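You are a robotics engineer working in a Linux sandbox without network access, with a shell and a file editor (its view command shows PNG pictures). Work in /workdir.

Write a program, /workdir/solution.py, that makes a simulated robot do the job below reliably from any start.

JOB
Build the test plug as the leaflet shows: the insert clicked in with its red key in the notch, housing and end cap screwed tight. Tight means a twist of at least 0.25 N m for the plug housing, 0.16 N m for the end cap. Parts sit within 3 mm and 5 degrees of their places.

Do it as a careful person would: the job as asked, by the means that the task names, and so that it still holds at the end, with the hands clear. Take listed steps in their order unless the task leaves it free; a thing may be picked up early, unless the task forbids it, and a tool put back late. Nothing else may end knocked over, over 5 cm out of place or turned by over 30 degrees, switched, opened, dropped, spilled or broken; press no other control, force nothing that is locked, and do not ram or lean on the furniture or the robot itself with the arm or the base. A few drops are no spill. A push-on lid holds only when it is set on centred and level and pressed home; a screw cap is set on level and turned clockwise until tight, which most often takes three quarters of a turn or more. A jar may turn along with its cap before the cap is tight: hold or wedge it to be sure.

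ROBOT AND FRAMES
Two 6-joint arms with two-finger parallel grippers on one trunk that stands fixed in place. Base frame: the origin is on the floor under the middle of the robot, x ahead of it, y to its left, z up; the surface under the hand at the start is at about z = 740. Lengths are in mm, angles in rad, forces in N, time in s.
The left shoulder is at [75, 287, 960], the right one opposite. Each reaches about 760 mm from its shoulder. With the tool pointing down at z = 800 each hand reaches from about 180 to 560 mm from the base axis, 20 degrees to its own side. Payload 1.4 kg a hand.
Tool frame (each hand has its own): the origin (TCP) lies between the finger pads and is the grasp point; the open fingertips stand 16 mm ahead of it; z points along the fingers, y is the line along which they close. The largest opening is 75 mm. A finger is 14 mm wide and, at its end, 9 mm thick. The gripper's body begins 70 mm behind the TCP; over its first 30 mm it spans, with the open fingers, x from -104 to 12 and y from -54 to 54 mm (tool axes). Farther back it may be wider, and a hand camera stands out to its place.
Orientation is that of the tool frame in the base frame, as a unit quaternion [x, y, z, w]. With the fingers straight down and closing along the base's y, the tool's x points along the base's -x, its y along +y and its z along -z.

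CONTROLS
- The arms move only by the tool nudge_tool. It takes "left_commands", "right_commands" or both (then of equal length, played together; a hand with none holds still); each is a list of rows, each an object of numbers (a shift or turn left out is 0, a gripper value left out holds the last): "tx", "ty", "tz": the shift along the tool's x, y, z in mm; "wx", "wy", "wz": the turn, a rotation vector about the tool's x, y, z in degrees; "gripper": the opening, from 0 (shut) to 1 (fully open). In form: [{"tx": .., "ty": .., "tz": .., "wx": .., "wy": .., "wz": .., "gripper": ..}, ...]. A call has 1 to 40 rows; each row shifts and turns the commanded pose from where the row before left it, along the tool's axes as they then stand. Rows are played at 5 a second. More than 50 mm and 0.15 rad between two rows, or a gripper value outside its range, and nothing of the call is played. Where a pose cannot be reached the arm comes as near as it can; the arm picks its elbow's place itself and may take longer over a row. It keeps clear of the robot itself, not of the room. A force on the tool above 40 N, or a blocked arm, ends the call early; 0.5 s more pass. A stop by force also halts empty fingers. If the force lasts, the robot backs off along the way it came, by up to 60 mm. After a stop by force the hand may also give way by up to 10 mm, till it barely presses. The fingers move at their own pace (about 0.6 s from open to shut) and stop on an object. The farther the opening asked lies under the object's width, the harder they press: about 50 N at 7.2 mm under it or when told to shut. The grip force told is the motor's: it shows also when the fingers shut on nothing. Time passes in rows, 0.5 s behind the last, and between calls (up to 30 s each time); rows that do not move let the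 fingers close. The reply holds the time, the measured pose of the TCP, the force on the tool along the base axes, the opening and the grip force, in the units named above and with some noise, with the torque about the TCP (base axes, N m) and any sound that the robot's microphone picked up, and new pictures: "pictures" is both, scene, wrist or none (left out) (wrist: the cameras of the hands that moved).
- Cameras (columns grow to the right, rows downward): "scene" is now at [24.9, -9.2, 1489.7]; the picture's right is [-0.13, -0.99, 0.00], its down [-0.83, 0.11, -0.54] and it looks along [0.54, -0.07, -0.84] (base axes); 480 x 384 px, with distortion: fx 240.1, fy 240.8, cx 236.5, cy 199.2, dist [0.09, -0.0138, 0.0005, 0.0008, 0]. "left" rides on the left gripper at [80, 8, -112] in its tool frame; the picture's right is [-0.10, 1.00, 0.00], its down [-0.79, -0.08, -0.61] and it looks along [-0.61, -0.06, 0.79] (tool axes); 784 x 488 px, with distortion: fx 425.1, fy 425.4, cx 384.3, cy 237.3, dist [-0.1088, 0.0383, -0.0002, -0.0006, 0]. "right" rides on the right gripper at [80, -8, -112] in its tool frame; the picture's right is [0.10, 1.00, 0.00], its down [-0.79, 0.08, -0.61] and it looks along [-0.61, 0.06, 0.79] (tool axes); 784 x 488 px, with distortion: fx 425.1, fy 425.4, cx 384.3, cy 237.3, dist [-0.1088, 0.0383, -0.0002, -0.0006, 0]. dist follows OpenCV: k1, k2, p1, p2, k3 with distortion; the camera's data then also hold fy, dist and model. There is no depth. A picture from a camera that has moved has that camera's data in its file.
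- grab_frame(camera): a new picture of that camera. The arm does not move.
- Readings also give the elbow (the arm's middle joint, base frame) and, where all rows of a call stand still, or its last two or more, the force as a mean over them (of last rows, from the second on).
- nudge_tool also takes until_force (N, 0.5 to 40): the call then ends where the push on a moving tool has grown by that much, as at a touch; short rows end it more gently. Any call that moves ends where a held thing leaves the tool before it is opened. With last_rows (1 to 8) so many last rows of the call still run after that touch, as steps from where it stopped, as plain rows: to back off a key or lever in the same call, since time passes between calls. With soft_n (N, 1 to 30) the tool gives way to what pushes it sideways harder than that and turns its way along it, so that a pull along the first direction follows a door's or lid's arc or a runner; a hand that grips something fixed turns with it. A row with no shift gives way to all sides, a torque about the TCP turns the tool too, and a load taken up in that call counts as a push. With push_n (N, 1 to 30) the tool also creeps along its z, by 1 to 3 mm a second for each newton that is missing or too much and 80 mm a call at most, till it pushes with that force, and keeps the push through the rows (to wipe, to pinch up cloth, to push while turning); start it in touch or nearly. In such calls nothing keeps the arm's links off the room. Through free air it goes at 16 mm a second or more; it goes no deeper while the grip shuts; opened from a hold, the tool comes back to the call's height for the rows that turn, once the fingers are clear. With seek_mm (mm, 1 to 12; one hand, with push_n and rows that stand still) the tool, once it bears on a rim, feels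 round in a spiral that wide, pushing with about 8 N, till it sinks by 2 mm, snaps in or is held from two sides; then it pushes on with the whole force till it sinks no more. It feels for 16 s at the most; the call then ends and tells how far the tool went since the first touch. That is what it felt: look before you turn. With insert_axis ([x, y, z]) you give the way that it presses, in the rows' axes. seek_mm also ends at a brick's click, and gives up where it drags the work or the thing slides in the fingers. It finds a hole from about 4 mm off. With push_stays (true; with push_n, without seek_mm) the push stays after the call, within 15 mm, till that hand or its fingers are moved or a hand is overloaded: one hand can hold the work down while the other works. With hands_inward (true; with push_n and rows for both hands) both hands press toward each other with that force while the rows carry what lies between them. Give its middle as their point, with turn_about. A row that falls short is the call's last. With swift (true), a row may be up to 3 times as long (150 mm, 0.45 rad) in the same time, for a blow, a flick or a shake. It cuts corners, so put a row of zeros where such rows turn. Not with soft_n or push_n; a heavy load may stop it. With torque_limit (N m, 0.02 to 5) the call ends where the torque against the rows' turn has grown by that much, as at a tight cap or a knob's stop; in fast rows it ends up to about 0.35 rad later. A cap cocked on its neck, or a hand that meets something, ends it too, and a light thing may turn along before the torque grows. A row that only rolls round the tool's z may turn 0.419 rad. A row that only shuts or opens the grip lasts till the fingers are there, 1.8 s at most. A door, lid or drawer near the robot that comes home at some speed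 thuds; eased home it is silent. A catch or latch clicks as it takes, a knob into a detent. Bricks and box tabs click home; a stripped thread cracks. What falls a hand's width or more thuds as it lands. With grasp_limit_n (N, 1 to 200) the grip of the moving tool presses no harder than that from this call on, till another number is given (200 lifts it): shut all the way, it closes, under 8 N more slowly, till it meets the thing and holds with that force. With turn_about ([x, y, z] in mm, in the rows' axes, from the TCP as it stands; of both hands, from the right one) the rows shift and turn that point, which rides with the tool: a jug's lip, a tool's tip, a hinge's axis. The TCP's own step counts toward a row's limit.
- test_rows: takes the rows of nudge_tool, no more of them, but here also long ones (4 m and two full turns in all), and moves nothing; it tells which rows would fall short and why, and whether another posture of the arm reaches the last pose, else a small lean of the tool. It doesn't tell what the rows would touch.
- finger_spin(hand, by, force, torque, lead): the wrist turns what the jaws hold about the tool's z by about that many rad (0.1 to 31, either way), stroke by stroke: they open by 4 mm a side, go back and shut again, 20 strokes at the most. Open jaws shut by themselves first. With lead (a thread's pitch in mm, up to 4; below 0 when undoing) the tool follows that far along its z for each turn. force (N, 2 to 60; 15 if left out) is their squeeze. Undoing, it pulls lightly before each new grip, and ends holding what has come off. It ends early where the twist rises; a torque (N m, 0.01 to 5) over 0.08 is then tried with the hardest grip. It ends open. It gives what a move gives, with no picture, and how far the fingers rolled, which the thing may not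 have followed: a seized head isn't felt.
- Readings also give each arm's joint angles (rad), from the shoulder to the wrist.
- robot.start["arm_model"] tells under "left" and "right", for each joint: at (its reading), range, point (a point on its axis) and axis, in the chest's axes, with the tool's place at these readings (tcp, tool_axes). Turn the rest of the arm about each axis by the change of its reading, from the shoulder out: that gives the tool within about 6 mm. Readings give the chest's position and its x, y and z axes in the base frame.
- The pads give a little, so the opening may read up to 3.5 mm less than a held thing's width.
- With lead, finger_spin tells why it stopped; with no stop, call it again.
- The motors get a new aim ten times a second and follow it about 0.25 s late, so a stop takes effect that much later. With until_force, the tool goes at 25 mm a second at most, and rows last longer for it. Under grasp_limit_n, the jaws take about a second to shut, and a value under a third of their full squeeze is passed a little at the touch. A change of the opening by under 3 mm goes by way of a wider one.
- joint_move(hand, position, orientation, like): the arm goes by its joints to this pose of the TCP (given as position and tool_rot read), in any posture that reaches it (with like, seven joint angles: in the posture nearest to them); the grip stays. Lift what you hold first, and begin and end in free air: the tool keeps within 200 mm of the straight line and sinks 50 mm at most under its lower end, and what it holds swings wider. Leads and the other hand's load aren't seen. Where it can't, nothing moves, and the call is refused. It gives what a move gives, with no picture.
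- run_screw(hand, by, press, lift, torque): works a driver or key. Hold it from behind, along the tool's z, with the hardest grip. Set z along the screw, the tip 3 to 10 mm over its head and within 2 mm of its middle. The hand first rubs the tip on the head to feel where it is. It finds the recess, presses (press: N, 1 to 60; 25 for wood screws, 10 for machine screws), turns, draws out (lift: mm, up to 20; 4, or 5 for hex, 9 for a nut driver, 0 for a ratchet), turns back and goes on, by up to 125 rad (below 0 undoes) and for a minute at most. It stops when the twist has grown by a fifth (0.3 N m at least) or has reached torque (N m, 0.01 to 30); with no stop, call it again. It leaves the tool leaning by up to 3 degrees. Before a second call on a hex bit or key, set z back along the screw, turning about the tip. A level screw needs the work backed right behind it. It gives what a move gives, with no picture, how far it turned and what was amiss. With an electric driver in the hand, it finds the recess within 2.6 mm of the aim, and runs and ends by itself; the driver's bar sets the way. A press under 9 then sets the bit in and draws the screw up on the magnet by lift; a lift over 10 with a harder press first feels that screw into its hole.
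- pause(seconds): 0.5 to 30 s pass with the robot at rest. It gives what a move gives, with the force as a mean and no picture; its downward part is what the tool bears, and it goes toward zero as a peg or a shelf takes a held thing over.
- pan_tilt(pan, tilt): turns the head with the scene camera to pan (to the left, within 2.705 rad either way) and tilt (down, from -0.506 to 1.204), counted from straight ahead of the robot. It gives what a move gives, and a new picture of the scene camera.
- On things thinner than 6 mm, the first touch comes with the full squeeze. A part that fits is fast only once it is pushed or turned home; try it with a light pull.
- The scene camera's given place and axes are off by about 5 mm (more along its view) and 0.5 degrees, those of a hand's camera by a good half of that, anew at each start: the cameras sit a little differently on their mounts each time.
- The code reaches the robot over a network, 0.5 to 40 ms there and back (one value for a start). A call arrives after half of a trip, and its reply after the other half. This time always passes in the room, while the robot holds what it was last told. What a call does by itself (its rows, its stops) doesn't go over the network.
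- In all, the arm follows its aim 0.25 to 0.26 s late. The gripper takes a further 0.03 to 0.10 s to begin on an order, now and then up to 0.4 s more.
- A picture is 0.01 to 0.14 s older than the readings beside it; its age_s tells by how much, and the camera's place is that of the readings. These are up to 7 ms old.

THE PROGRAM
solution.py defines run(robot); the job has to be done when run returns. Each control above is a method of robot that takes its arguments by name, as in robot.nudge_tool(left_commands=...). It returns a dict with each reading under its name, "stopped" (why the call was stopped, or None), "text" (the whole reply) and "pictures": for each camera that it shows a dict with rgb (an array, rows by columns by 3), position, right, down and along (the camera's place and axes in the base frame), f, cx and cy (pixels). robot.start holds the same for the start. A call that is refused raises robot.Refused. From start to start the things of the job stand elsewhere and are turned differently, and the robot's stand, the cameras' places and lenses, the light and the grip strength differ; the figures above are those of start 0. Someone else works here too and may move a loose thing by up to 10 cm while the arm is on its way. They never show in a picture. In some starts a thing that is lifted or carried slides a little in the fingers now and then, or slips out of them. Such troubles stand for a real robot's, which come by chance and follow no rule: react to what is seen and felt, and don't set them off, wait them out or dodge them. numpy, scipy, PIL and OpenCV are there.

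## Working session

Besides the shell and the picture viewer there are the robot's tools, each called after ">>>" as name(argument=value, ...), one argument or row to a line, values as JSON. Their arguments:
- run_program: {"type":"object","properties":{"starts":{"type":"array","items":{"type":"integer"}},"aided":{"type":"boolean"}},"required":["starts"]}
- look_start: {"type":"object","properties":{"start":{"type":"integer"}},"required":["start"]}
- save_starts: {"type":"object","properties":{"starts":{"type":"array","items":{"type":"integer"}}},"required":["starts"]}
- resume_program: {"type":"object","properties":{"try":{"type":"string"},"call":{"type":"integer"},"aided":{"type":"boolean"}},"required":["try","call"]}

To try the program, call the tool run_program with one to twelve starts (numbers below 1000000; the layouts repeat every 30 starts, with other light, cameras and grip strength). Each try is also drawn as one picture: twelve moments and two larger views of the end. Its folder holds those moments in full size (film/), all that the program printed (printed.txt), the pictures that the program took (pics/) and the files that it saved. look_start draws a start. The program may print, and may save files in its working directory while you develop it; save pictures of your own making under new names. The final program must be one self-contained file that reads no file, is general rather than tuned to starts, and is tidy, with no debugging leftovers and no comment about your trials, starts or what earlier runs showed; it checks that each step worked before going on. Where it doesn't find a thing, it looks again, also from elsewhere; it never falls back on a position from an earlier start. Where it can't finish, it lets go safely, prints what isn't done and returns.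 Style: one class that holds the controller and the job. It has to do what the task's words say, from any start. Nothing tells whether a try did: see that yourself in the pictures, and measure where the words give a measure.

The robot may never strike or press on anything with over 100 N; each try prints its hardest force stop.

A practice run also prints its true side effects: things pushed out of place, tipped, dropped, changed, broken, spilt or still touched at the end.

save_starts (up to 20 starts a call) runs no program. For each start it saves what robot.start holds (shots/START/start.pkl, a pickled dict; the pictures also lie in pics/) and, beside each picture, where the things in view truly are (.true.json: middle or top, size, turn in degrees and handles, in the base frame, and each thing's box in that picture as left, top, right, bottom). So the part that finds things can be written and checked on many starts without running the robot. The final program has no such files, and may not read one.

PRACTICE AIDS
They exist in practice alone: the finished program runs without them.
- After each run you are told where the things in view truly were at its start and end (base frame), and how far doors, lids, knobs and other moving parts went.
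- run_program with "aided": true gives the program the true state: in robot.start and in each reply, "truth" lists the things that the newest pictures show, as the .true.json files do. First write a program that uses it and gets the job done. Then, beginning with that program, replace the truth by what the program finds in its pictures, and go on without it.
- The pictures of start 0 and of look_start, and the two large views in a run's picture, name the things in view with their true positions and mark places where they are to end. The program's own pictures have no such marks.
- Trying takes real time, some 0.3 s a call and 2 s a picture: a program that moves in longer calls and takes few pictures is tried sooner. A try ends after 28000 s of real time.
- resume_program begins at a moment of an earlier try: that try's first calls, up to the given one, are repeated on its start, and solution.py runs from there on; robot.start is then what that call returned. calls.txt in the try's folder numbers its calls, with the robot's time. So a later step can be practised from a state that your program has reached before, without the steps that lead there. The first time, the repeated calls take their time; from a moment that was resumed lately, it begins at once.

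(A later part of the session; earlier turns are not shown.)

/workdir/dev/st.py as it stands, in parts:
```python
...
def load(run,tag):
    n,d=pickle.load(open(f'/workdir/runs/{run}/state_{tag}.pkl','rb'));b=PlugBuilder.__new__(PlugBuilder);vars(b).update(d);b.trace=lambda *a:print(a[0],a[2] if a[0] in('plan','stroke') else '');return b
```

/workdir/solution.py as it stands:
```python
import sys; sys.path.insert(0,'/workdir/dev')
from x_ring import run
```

```bash
cd /workdir; cat dev/scene.py; cat dev/dbg.py; cat dev/x_ring.py; nproc; free -g; df -h /workdir | tail -1
```

```text
from arm import *

TABLE = 740.0
BOARD, RAILS = (36.0, 160.0, 6.0), 15.0
SIZES = {"ring": (21.2, 4.2), "insert": (13, 49), "sleeve": (12.6, 21), "housing": (21, 61.4), "cap": (17, 19.4)}
SHEET_LEAN = np.radians(27)


def share(values, none, full):
    return np.clip((values - none) / (full - none), 0, 1)


def colour_maps(view):
    red, green, blue = np.moveaxis(view.rgb, -1, 0)
    level = np.maximum(view.rgb.max(axis=-1), 40)
    return SimpleNamespace(grey=view.rgb.mean(axis=-1), blue=(blue - red) / level, orange=(red - blue) / level,
                           green=(green - np.maximum(red, blue)) / level, red=(red - green) / level,
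                           tint=np.ptp(view.rgb, axis=-1) / level)


def mean_at(view, image, poses, points):
    """For each pose, the mean of an image over points that move with the pose."""
    return np.concatenate([sample(image, project(view, apply(inverse(view.pose) @ some, points))).mean(axis=1)
                           for some in np.array_split(poses, 1 + len(poses) // 8000)])


def poses_round(middle, spans, steps):
    """Poses on a grid of shifts along x and y and turns about z."""
    grid = grid_of(*(np.arange(-span, span + step / 2, step) for span, step in zip(spans, steps)))
    return middle @ frame(grid * (1, 1, 0), grid * UP)


def best_pose(rate, middle, spans, steps):
    """The pose near middle that is rated highest, and its rating."""
    for _ in range(3):
        poses = poses_round(middle, spans, steps)
        ratings = rate(poses)
        middle, spans, steps = poses[ratings.argmax()], np.multiply(steps, 4 / 3), np.divide(steps, 3)
    return middle, ratings.max()


def rectangle(x, y, z, count=5):
    """Points on the four sides of a rectangle, side by side."""
    along = np.linspace(-0.85, 0.85, count)
    return [grid_of([side * x], y * along, [z]) for side in (-1, 1)] + [grid_of(x * along, [side * y], [z]) for side in (-1, 1)]


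def find_board(view):
    """The peg board, a dark strip on the light bench. Its x points to the robot's side."""
    maps, (x, y, z) = colour_maps(view), BOARD
    dark, light = share(maps.grey, 165, 115) * share(maps.tint, 0.45, 0.3), share(maps.grey, 115, 165)

    def rate(poses):
        inside = mean_at(view, dark, poses, np.vstack(rectangle(x - 5, y - 5, z)))
        likely = inside >= np.sort(inside)[-min(len(poses), 8000)]
        sides = [mean_at(view, light, poses[likely], side) for side in rectangle(x + 6, y + 6, z - 2, 9)]
        inside[likely] += np.mean(sides, axis=0)
        return inside / 2

    pose, rating = best_pose(rate, frame((480, 0, TABLE)), (300, 450, np.pi / 2), (10, 10, 0.1))
    return pose @ frame(rotvec=UP * np.pi * (pose[:2, 0] @ pose[:2, 3] > 0)), rating


def find_fixture(view, middle, spans, steps):
    """The fixture, a blue plate with a light block and a label."""
    maps = colour_maps(view)
    blue = share(maps.blue, 0.1, 0.4)
    plate = np.vstack(rectangle(46, 61, PLATE)[2:] + [grid_of((-45, 45), (-55, -42, 42, 55), [PLATE]),
                                                     grid_of((-20, 0, 20), (-50, 50), [PLATE])])
    plain = np.vstack(rectangle(56, 71, 2) + rectangle(24, 30, BLOCK, 3) + [grid_of([40], np.linspace(-22, 22, 9), [9.5])])
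    bore = grid_of((-5, 5), (-5, 5), [RIM])

    def rate(poses):
        rating = mean_at(view, blue, poses, plate)
        likely = rating >= np.sort(rating)[-min(len(poses), 8000)]
        rating[likely] += (1.5 * mean_at(view, 1 - blue, poses[likely], plain)
                           + 0.5 * mean_at(view, share(maps.grey, 160, 40) * (1 - blue), poses[likely], bore))
        return rating / 3

    return best_pose(rate, middle, spans, steps)


def on_sheet(places):
    """Points on the leaflet's printed face. Its frame lies at the middle of the lower edge, with x to the front."""
    return apply(frame(rotvec=(0, -SHEET_LEAN, 0)), np.pad(places, ((0, 0), (1, 0))))


def find_leaflet(view, board):
    """The leaflet, which leans behind the board, from the colours of its print."""
    maps = colour_maps(view)
    marks = [(share(maps.orange, 0.25, 0.7), [(151, 69), (51, 114), (-13, 132), (-49, 102)]),
             (share(maps.blue, 0.05, 0.4), [(114, 90), (114, 50), (188, 90), (188, 50), (151, 98), (15, 50), (65, 39), (85, 53),
                                            (-180, 197), (-130, 188), (-110, 203), (53, 228), (89, 264)]),
             (share(maps.grey, 150, 70), [(y, 293) for y in range(-185, -40, 12)] + [(y, 136) for y in range(108, 200, 12)])]
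    marks = [(cv2.GaussianBlur(image, (0, 0), 1.2), on_sheet(places)) for image, places in marks]
    return best_pose(lambda poses: np.mean([mean_at(view, image, poses, points) for image, points in marks], axis=0),
                     board @ frame((-170, 0, 0)), (140, 240, 0.6), (8, 8, 0.06))


def find_brink(view, board, fixture):
    """The bench's front edge, as a frame on it whose x points off the bench."""
    grey = colour_maps(view).grey
    step = cv2.morphologyEx(cv2.GaussianBlur(grey, (0, 0), 0.7), cv2.MORPH_GRADIENT, np.ones((3, 3), np.uint8))
    sharp, line = step / (step + 12), grid_of([0], np.linspace(-450, 450, 90), [0])
    front = board @ frame((apply(inverse(board), fixture[:3, 3])[0] + 200, 0, 0))
    return best_pose(lambda poses: mean_at(view, sharp, poses, line) - mean_at(view, sharp, poses, line - (18, 0, 0)),
                     front, (130, 0, 0.3), (3, 1, 0.012))


def drum(radius, low, high, count=12):
    return np.vstack([circle_edge(radius, z, ANY, count=count)[:, :3] for z in (low, high)])


def middle_of(name, pose):
    return apply(pose, SIZES[name][1] / 2 * UP)


def hull_of(name, pose):
    radius, height = SIZES[name]
    return apply(pose, drum(radius, 0, height, 24))


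def oddness(view, board, size):
    """How far each pixel differs from the bare bench and the bare board; size is in pixels to the mm."""
    grey = colour_maps(view).grey
    corners = project(view, apply(inverse(view.pose) @ board, np.vstack(rectangle(*BOARD, 20) + [
        grid_of((-BOARD[0], BOARD[0]), (-BOARD[1], BOARD[1]), (0, BOARD[2]))])))
    cover = np.zeros(grey.shape, np.uint8)
    cv2.fillConvexPoly(cover, cv2.convexHull(np.round(corners * 16).astype(np.int32)), 1, shift=4)
    bare = np.float32((cv2.dilate(cover | view.hidden, np.ones((5, 5), np.uint8)) == 0) & (grey > 110))
    filled = (cv2.GaussianBlur(grey * bare, (0, 0), 60 * size) + 0.2) / (cv2.GaussianBlur(bare, (0, 0), 60 * size) + 1e-3)
    bench = cv2.medianBlur(np.uint8(np.clip(np.where(cover | view.hidden, filled, grey), 0, 255)), 2 * int(60 * size) + 1)
    expected = np.float32(np.where(cover, np.median(grey[cover > 0]) if cover.any() else 0, bench))
    slack = np.ones((2 * int(1 + 2 * size) + 1,) * 2, np.uint8)
    odd = np.maximum(np.maximum(grey - cv2.dilate(expected, slack), cv2.erode(expected, slack) - grey) - 6, 0)
    return odd / (odd + 25)


def find_spots(view, bench, names, shunned, known):
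    """The likeliest place of each named part, and its rating.

    Places where a part was sought in vain are shunned; the one where it was last known to be is favoured.
    """
    size = view.focal[0] * -view.pose[2, 2] / (view.pose[2, 3] - TABLE)
    maps = colour_maps(view)
    plain = share(maps.tint, 0.5, 0.3)
    grey = oddness(view, bench.board, size) * plain
    disc = cv2.getStructuringElement(cv2.MORPH_ELLIPSE, (2 * int(10 * size + 0.5) + 1,) * 2)
    holes = share(cv2.morphologyEx(maps.grey, cv2.MORPH_BLACKHAT, disc), 10, 110) * grey
    images = {"ring": share(maps.green, 0.03, 0.25), "cap": share(maps.orange, 0.3, 0.7) * share(maps.red, 0.1, 0.35),
              "insert": share(maps.blue, 0.3, 0.7), "housing": grey, "sleeve": grey}
    poses = poses_round(bench.board, (320, 440, 0), (3, 3, 1))
    poses = poses[apply(inverse(bench.brink), poses[:, :3, 3])[:, 0] < -15]
    local = apply(inverse(bench.board), poses[:, :3, 3])
    poses[:, 2, 3] += BOARD[2] * (np.abs(local[:, :2]) < BOARD[:2]).all(axis=1)
    weight = share(np.linalg.norm(local, axis=1), 480, 300)
    free, spots = np.float32(view.hidden == 0), {}
    for name in (name for name in images if name in names):
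        radius, height = SIZES[name]
        points = np.vstack([drum(0.7 * radius, 0.25 * height, 0.6 * height, 8), drum(0.3 * radius, 0.45 * height, 0.9 * height, 4)])
        rating = mean_at(view, images[name] * free, poses, drum(radius - 2, 4, 11) if name == "ring" else points)
        if images[name] is grey:
            around = mean_at(view, grey * free, poses, drum(radius + 6, 0.4 * height, 0.6 * height))
            rating *= 0.3 + 0.7 * mean_at(view, holes * free, poses, drum(3.5, height - 2, height, 3))
            rating *= 0.3 + around if name == "housing" else 1.2 - around
        for place in shunned.get(name, ()):
            rating[np.linalg.norm(poses[:, :2, 3] - place[:2], axis=1) < 25] = 0
        if name in known and images[name] is grey:
            rating[np.linalg.norm(poses[:, :2, 3] - middle_of(name, known[name])[:2], axis=1) < 25] *= 2.5
        best = np.argmax(weight * rating)
        spots[name] = poses[best], rating[best]
        outline = project(view, apply(inverse(view.pose) @ poses[best], drum(radius + 5, 0, height + 5)))
        free = np.minimum(free, cv2.fillConvexPoly(np.ones_like(free), cv2.convexHull(np.int32(outline.round())), 0.3))
    return spots


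def hide_scenery(view, fixture, leaflet, height):
    to_camera = inverse(view.pose)
    hide(view, apply(to_camera @ fixture, grid_of((-50, 50), (-65, 65), (-FOOT, PLATE))), 1)
    hide(view, apply(to_camera @ fixture, grid_of((-30, 30), (-36, 36), (PLATE, BLOCK))), 1)
    hide(view, apply(to_camera @ fixture, drum(22, BLOCK, height)), 1)
    hide(view, apply(to_camera @ leaflet, on_sheet([(y, z) for y in (-218, 0, 218) for z in (-8, 150, 310)])), 1)
"""development wrapper: logs calls, keeps pictures"""
import sys,pickle,time,os,traceback;sys.path.insert(0,'/workdir/dev')
import numpy as np
np.set_printoptions(precision=1,suppress=True,linewidth=170)
LOG=None
def log(*a):
    global LOG
    if LOG is None: LOG=open('out.txt','a')
    print(*a,file=LOG,flush=True)
NAMES={'sealing ring':'ring','spacer sleeve':'sleeve','contact insert':'insert','plug housing':'housing','end cap':'cap'}
class Spy:
    def __init__(s,robot,n=0): s.r=robot;s.start=robot.start;s.Refused=robot.Refused;s.n=n;s.truth={};s.pic=None
    def __getattr__(s,name):
        f=getattr(s.r,name)
        def call(**kw):
            r=f(**kw);s.n+=1
            if name=='grab_frame': s.pic=r['pictures'][kw['camera']];s.truth={NAMES.get(t['name'],t['name']):t for t in r.get('truth',[])}
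            else:
                x=[l for l in r['text'].split('\n') if not l.startswith(('t:','left_','right_','chest','head','left joints','right joints','stops so far'))]
                if x: log('   !',s.n,x)
            return r
        return call
from full import *
class X(Dev):
    var=0
    def grip(s,hand,opening):
        if opening: return super().grip(hand,opening)
        z0=s.tool(hand)[2,3];w=s.opening(hand);u=s.tool(hand)[2,:3]*4.5;up=[dict(tx=u[0],ty=u[1],tz=u[2])]
        slow=[{'gripper':x/WIDE} for x in np.arange(w-3,34,-2.)]
        if s.var==0: super().grip(hand,0)
        elif s.var==1: s.send(hand,up+[{},{'gripper':0},{}])
        elif s.var==2: s.send(hand,up+slow+[{'gripper':0},{}])
        elif s.var==3: s.send(hand,up+[{'gripper':46/WIDE},{},{},{'gripper':0},{}])
        s.look(hand);t=s.robot.truth['ring'];s.msg+=' closed: z %s tilt %s dz %.1f w %.1f'%(t['centre'][2],t['tilt'],s.tool(hand)[2,3]-z0,s.opening(hand))
def run(robot):
    b=X(Spy(robot));b.find_bench();b.locate('ring');hand,goal,_=b.plan('ring',False);b.engage(hand);hand,goal,_=b.plan('ring',False);b.engage(hand)
    P=b.known['ring'].copy();k=int(abs(P[0,3]))
    for i in range(12):
        b.var=(i+k)%4;b.msg='RES var %d'%b.var;b.known['ring']=b.loose['ring']=P.copy()
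        try:
            b.pick(hand,'ring',goal);G0=b.held.pose[:3,3].copy();b.sight_held(hand,b.look(hand));G=b.held.pose
            log(b.msg,'Gz %.1f'%G[2,3],'dG',G[:3,3]-G0,'roll %.1f'%np.degrees(np.arcsin(G[1,2])))
            g=raised(goal,P[2,3]-(goal@G)[2,3]+1)
            b.glide(hand,g,4);b.settle(hand,g,2.5,2);b.release(hand);b.lift(hand,30)
        except RuntimeError as e: log('RES',e);return
2
               total        used        free      shared  buff/cache   available
Mem:               3           0           3           0           0           3
Swap:              0           0           0
/dev/vda        252G  3.4G   78G   5% /
```

```bash
cd /workdir; python3 dev/build.py /workdir/solution.py; cp solution.py dev/safety_1.py
```

```text
unused: ['run', '__init__'] lines 1708 longest 141
```

>>> run_program(
  starts=[111],
)

```text
start 111: the program ran to its end; ended at 650 s after 239 calls; force stops 0; side effects: none; picture: runs/049_start111/film.png
truly, at the start (base frame, mm): sealing ring middle [581.0, -217.0, 757.0], turned -129.0 degrees; spacer sleeve middle [383.0, -337.0, 751.0], turned 167.0 degrees; contact insert middle [537.0, -134.0, 765.0], turned 114.0 degrees; plug housing middle [418.0, -206.0, 771.0], turned 128.0 degrees; end cap middle [521.0, -241.0, 756.0], turned -115.0 degrees; peg board middle [581.0, -217.0, 747.0], turned -129.0 degrees; leaflet middle [687.0, -399.0, 873.0], turned -124.0 degrees
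truly, at the end (base frame, mm): spacer sleeve middle [459.0, -106.0, 841.0], turned -59.0 degrees; contact insert middle [458.0, -105.0, 817.0], turned -141.0 degrees; plug housing middle [460.0, -106.0, 837.0], turned -114.0 degrees; end cap middle [460.0, -106.0, 866.0], turned -161.0 degrees
```

```bash
cd /workdir; cat dev/edlib.py; cp dev/ctl.py dev/ctl_v4.py; cp dev/vis.py dev/vis_v2.py; cp dev/near.py dev/near_v2.py; grep -n "fit(view\|scan\.\|outline_at_fixture\|refit(" dev/{vis,near,ctl,scene,room}.py; cat dev/sm.py; cat dev/rv.py
```

```text
class Ed:
    def __init__(s,name): s.p='/workdir/dev/'+name;s.s=open(s.p).read()
    def rep(s,a,b,n=1):
        assert s.s.count(a)==n,(s.s.count(a),a)
        s.s=s.s.replace(a,b)
    def between(s,a,b,new):
        assert s.s.count(a)==1,(s.s.count(a),a)
        i=s.s.index(a);j=s.s.index(b,i+1);s.s=s.s[:i]+new+s.s[j:]
    def save(s): open(s.p,'w').write(s.s)
dev/vis.py:261:    random, jacobian, bins = np.random.default_rng(0), np.float32(scan.jacobian), len(scan.offsets)
dev/vis.py:262:    found = np.float32(np.where(scan.covered, 0.4, scan.strength / (scan.strength + 4)) * scan.weight[:, None])
dev/vis.py:263:    motion = jacobian.T @ (jacobian * scan.weight[:, None]) / scan.weight.sum()
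dev/vis.py:279:    merit = scan.strength / (scan.strength + 8) * np.exp(-0.5 * (scan.offsets / (0.7 * reach)) ** 2)
dev/vis.py:281:    offset, strength, jacobian = scan.exact[best], scan.strength[best], scan.jacobian
dev/vis.py:282:    shown, step = scan.weight * ~scan.covered[:, len(scan.offsets) // 2], np.zeros(6)
dev/vis.py:289:    return step, shown @ found / max(shown.sum(), 1e-6), shown.sum() / scan.weight.sum()
dev/vis.py:292:def fit(view, outline, pose, prior, sigma, height=0, reaches=(10, 5, 2, 1.5, 1.5)):
dev/vis.py:321:    return max((fit(view, outline, frame(shifts[index]) @ pose, pose, sigma, height)
dev/vis.py:356:    result = fit(view, lambda eye: rows, first, tool, (3, 3, 3, 0.005, 0.005, 0.005), reaches=(4, 3, 2, 1.5, 1.5))
dev/vis.py:432:def outline_at_fixture(name, pose):
dev/near.py:30:def refit(view, name, pose, span, shift, rise, lean, fixture=None):
dev/near.py:32:    outline = outline_of(name) if fixture is None else outline_at_fixture(name, inverse(fixture) @ pose)
dev/near.py:54:            result = fit(view, outline, pose, pose, (10, 10, 4, 0.1, 0.1, 0.1), height / 2)
dev/ctl.py:577:            result = refit(view, name, pose, span, 0.5 * span + 1, 3, 0.04)
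dev/ctl.py:655:        result = refit(view, held.name, tool @ held.pose, 2, 1.5, 1.5, 0.03, self.bench.fixture)
dev/ctl.py:657:            wide = refit(view, held.name, tool @ held.pose, 10, 5, 6, 0.15, self.bench.fixture)
dev/ctl.py:817:            result = max((refit(view, name, fixture @ frame(height * UP), *doubts, fixture) for height in heights),
"""sm.py run... : short summary of logs"""
import sys,glob,re
for pat in sys.argv[1:]:
  for d in sorted(glob.glob(f'/workdir/runs/{pat}*')):
    try: L=open(d+'/out.txt').read().split('\n')
    except OSError: continue
    out=[];n=ex=0
    def flush():
        global n,ex
        if n or ex: out.append('(ex%d at%d)'%(ex,n))
        n=ex=0
    for l in L:
        w=l.split()+['']*4
        if w[0]=='==':
            flush();out.append('| '+(w[1]+'@'+w[3]))
        elif w[1]=='at': n+=1
        elif w[1]=='examine': ex+=1
        elif w[1]=='plan' and 'PUT' in l: out.append('PUT')
        elif w[1]=='ERROR': flush();out.append('\n     ERR@'+w[0]+' '+' '.join(w[2:])[:90].strip())
        elif w[0]=='!' and not re.search('snap|torque grew',l): out.append('\n     !'+l[4:110])
        elif w[0]=='END': flush();out.append(l)
        elif w[0]=='Traceback': out.append('TRACEBACK')
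    print(d.split('/')[-1],*out)
"""load the wrist views of a run, with meta"""
import json,glob
from meta import *
from ctl import *
from PIL import Image
np.set_printoptions(precision=1,suppress=True,linewidth=170)
def views(run,want=lambda m:True):
    M=metas(run);out=[]
    for h in HANDS:
        mm=[m for m in M if m['h']==h];js=sorted(glob.glob(f'/workdir/runs/{run}/pics/*_{h}.json'))
        js=[j for j in js if not j.endswith('.true.json')][1:]
        for m,j in zip(mm,js):
            if want(m):
                d=json.load(open(j));d['rgb']=np.array(Image.open(j[:-5]+'.png').convert('RGB'))
                v=make_view(d);v.pose=m['cam'].copy();hide_gripper(v,m['mount'],m['w']);m['tool']=m['cam']@inverse(m['mount']);out.append((m,v))
    return sorted(out,key=lambda p:p[0]['n'])
```

```bash
cd /workdir; grep -h "inspect" runs/04[45]_*/out.txt | awk '{print $4, $5}' | sort | awk '{a[$1]=a[$1]" "$2} END{for(k in a) print k, a[k]}' | cut -c1-700; python3 - <<'E'
import pickle
f=open('/workdir/runs/045_start110/meta.pkl','rb')
L=[]
while True:
    try: L.append(pickle.load(f))
    except EOFError: break
for m in L[9:14]: print(m['n'],m['truth'].get('ring'))
E
```

```text
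h  0.68/1.00 0.71/1.00 0.73/1.00 0.73/1.00 0.73/1.00 0.74/1.00 0.74/1.00 0.76/1.00 0.76/1.00 0.76/1.00 0.76/1.00 0.76/1.00 0.77/1.00 0.78/1.00 0.78/1.00 0.78/1.00 0.78/1.00 0.80/1.00 0.80/1.00 0.81/1.00 0.81/1.00 0.81/1.00 0.81/1.00 0.81/1.00 0.82/1.00 0.82/1.00 0.82/1.00 0.82/1.00 0.83/1.00 0.83/1.00 0.83/1.00 0.83/1.00 0.86/1.00 0.86/1.00
i  0.58/1.00 0.65/1.00 0.66/1.00 0.67/1.00 0.68/1.00 0.68/1.00 0.68/1.00 0.69/1.00 0.70/1.00 0.71/1.00 0.71/1.00 0.72/1.00 0.75/1.00 0.75/1.00 0.75/1.00 0.75/1.00 0.80/1.00
c  0.67/1.00 0.71/1.00 0.71/1.00 0.75/1.00 0.76/1.00 0.76/1.00 0.77/1.00 0.77/1.00 0.77/1.00 0.78/1.00 0.78/1.00 0.79/1.00 0.79/1.00 0.79/1.00 0.79/1.00 0.79/1.00 0.79/1.00 0.80/1.00 0.80/1.00 0.80/1.00 0.80/1.00 0.81/1.00 0.81/1.00 0.81/1.00 0.82/1.00 0.82/1.00 0.82/1.00 0.83/1.00 0.83/1.00 0.83/1.00 0.83/1.00 0.84/1.00 0.84/1.00 0.85/1.00
r  0.09/1.00 0.10/1.00 0.10/1.00 0.10/1.00 0.11/1.00 0.11/1.00 0.12/1.00 0.14/1.00 0.14/1.00 0.15/1.00 0.15/1.00 0.15/1.00 0.15/1.00 0.15/1.00 0.15/1.00 0.15/1.00 0.16/1.00 0.16/1.00 0.16/1.00 0.17/1.00 0.17/1.00 0.17/1.00 0.17/1.00 0.18/1.00 0.18/1.00 0.18/1.00 0.18/1.00 0.19/1.00 0.19/1.00 0.20/1.00 0.20/1.00 0.20/1.00 0.20/1.00 0.20/1.00 0.20/1.00 0.20/1.00 0.21/1.00 0.21/1.00 0.21/1.00 0.21/1.00 0.21/1.00 0.21/1.00 0.21/1.00 0.21/1.00 0.22/1.00 0.22/1.00 0.22/1.00 0.22/1.00 0.23/1.00 0.23/1.00 0.23/1.00 0.23/1.00 0.24/1.00 0.24/1.00 0.24/1.00 0.24/1.00 0.24/1.00 0.24/1.00 0.25/1.00 0.25/1.00 0.25/1.00 0.25/1.00 0.25/1.00 0.25/1.00 0.25/1.00 0.25/1.00 0.26/1.00 0.26/1.00 0.26/1.00 0.26/1.
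s  0.68/1.00 0.70/1.00 0.76/1.00 0.77/1.00 0.78/1.00 0.79/1.00 0.80/1.00 0.80/1.00 0.80/1.00 0.81/1.00 0.82/1.00 0.82/1.00 0.82/1.00 0.82/1.00 0.82/1.00 0.83/1.00 0.84/1.00
26 {'name': 'sealing ring', 'centre': [507.0, -7.0, 757.0], 'size': [42.0, 42.0, 4.0], 'yaw': -140.0, 'tilt': 0, 'foot_top_z': [755.0, 759.0]}
28 {'name': 'sealing ring', 'centre': [507.0, -7.0, 757.0], 'size': [42.0, 42.0, 4.0], 'yaw': -140.0, 'tilt': 0, 'foot_top_z': [755.0, 759.0]}
30 {'name': 'sealing ring', 'centre': [507.0, -7.0, 757.0], 'size': [42.0, 42.0, 4.0], 'yaw': -140.0, 'tilt': 0, 'foot_top_z': [755.0, 759.0]}
34 {'name': 'sealing ring', 'centre': [423.0, 69.0, 842.0], 'size': [42.0, 42.0, 4.0], 'yaw': -152.0, 'tilt': 5, 'foot_top_z': [838.0, 846.0]}
39 {'name': 'sealing ring', 'centre': [430.0, 50.0, 797.0], 'size': [42.0, 42.0, 4.0], 'yaw': -23.0, 'tilt': 99, 'foot_top_z': [772.0, 821.0]}
```

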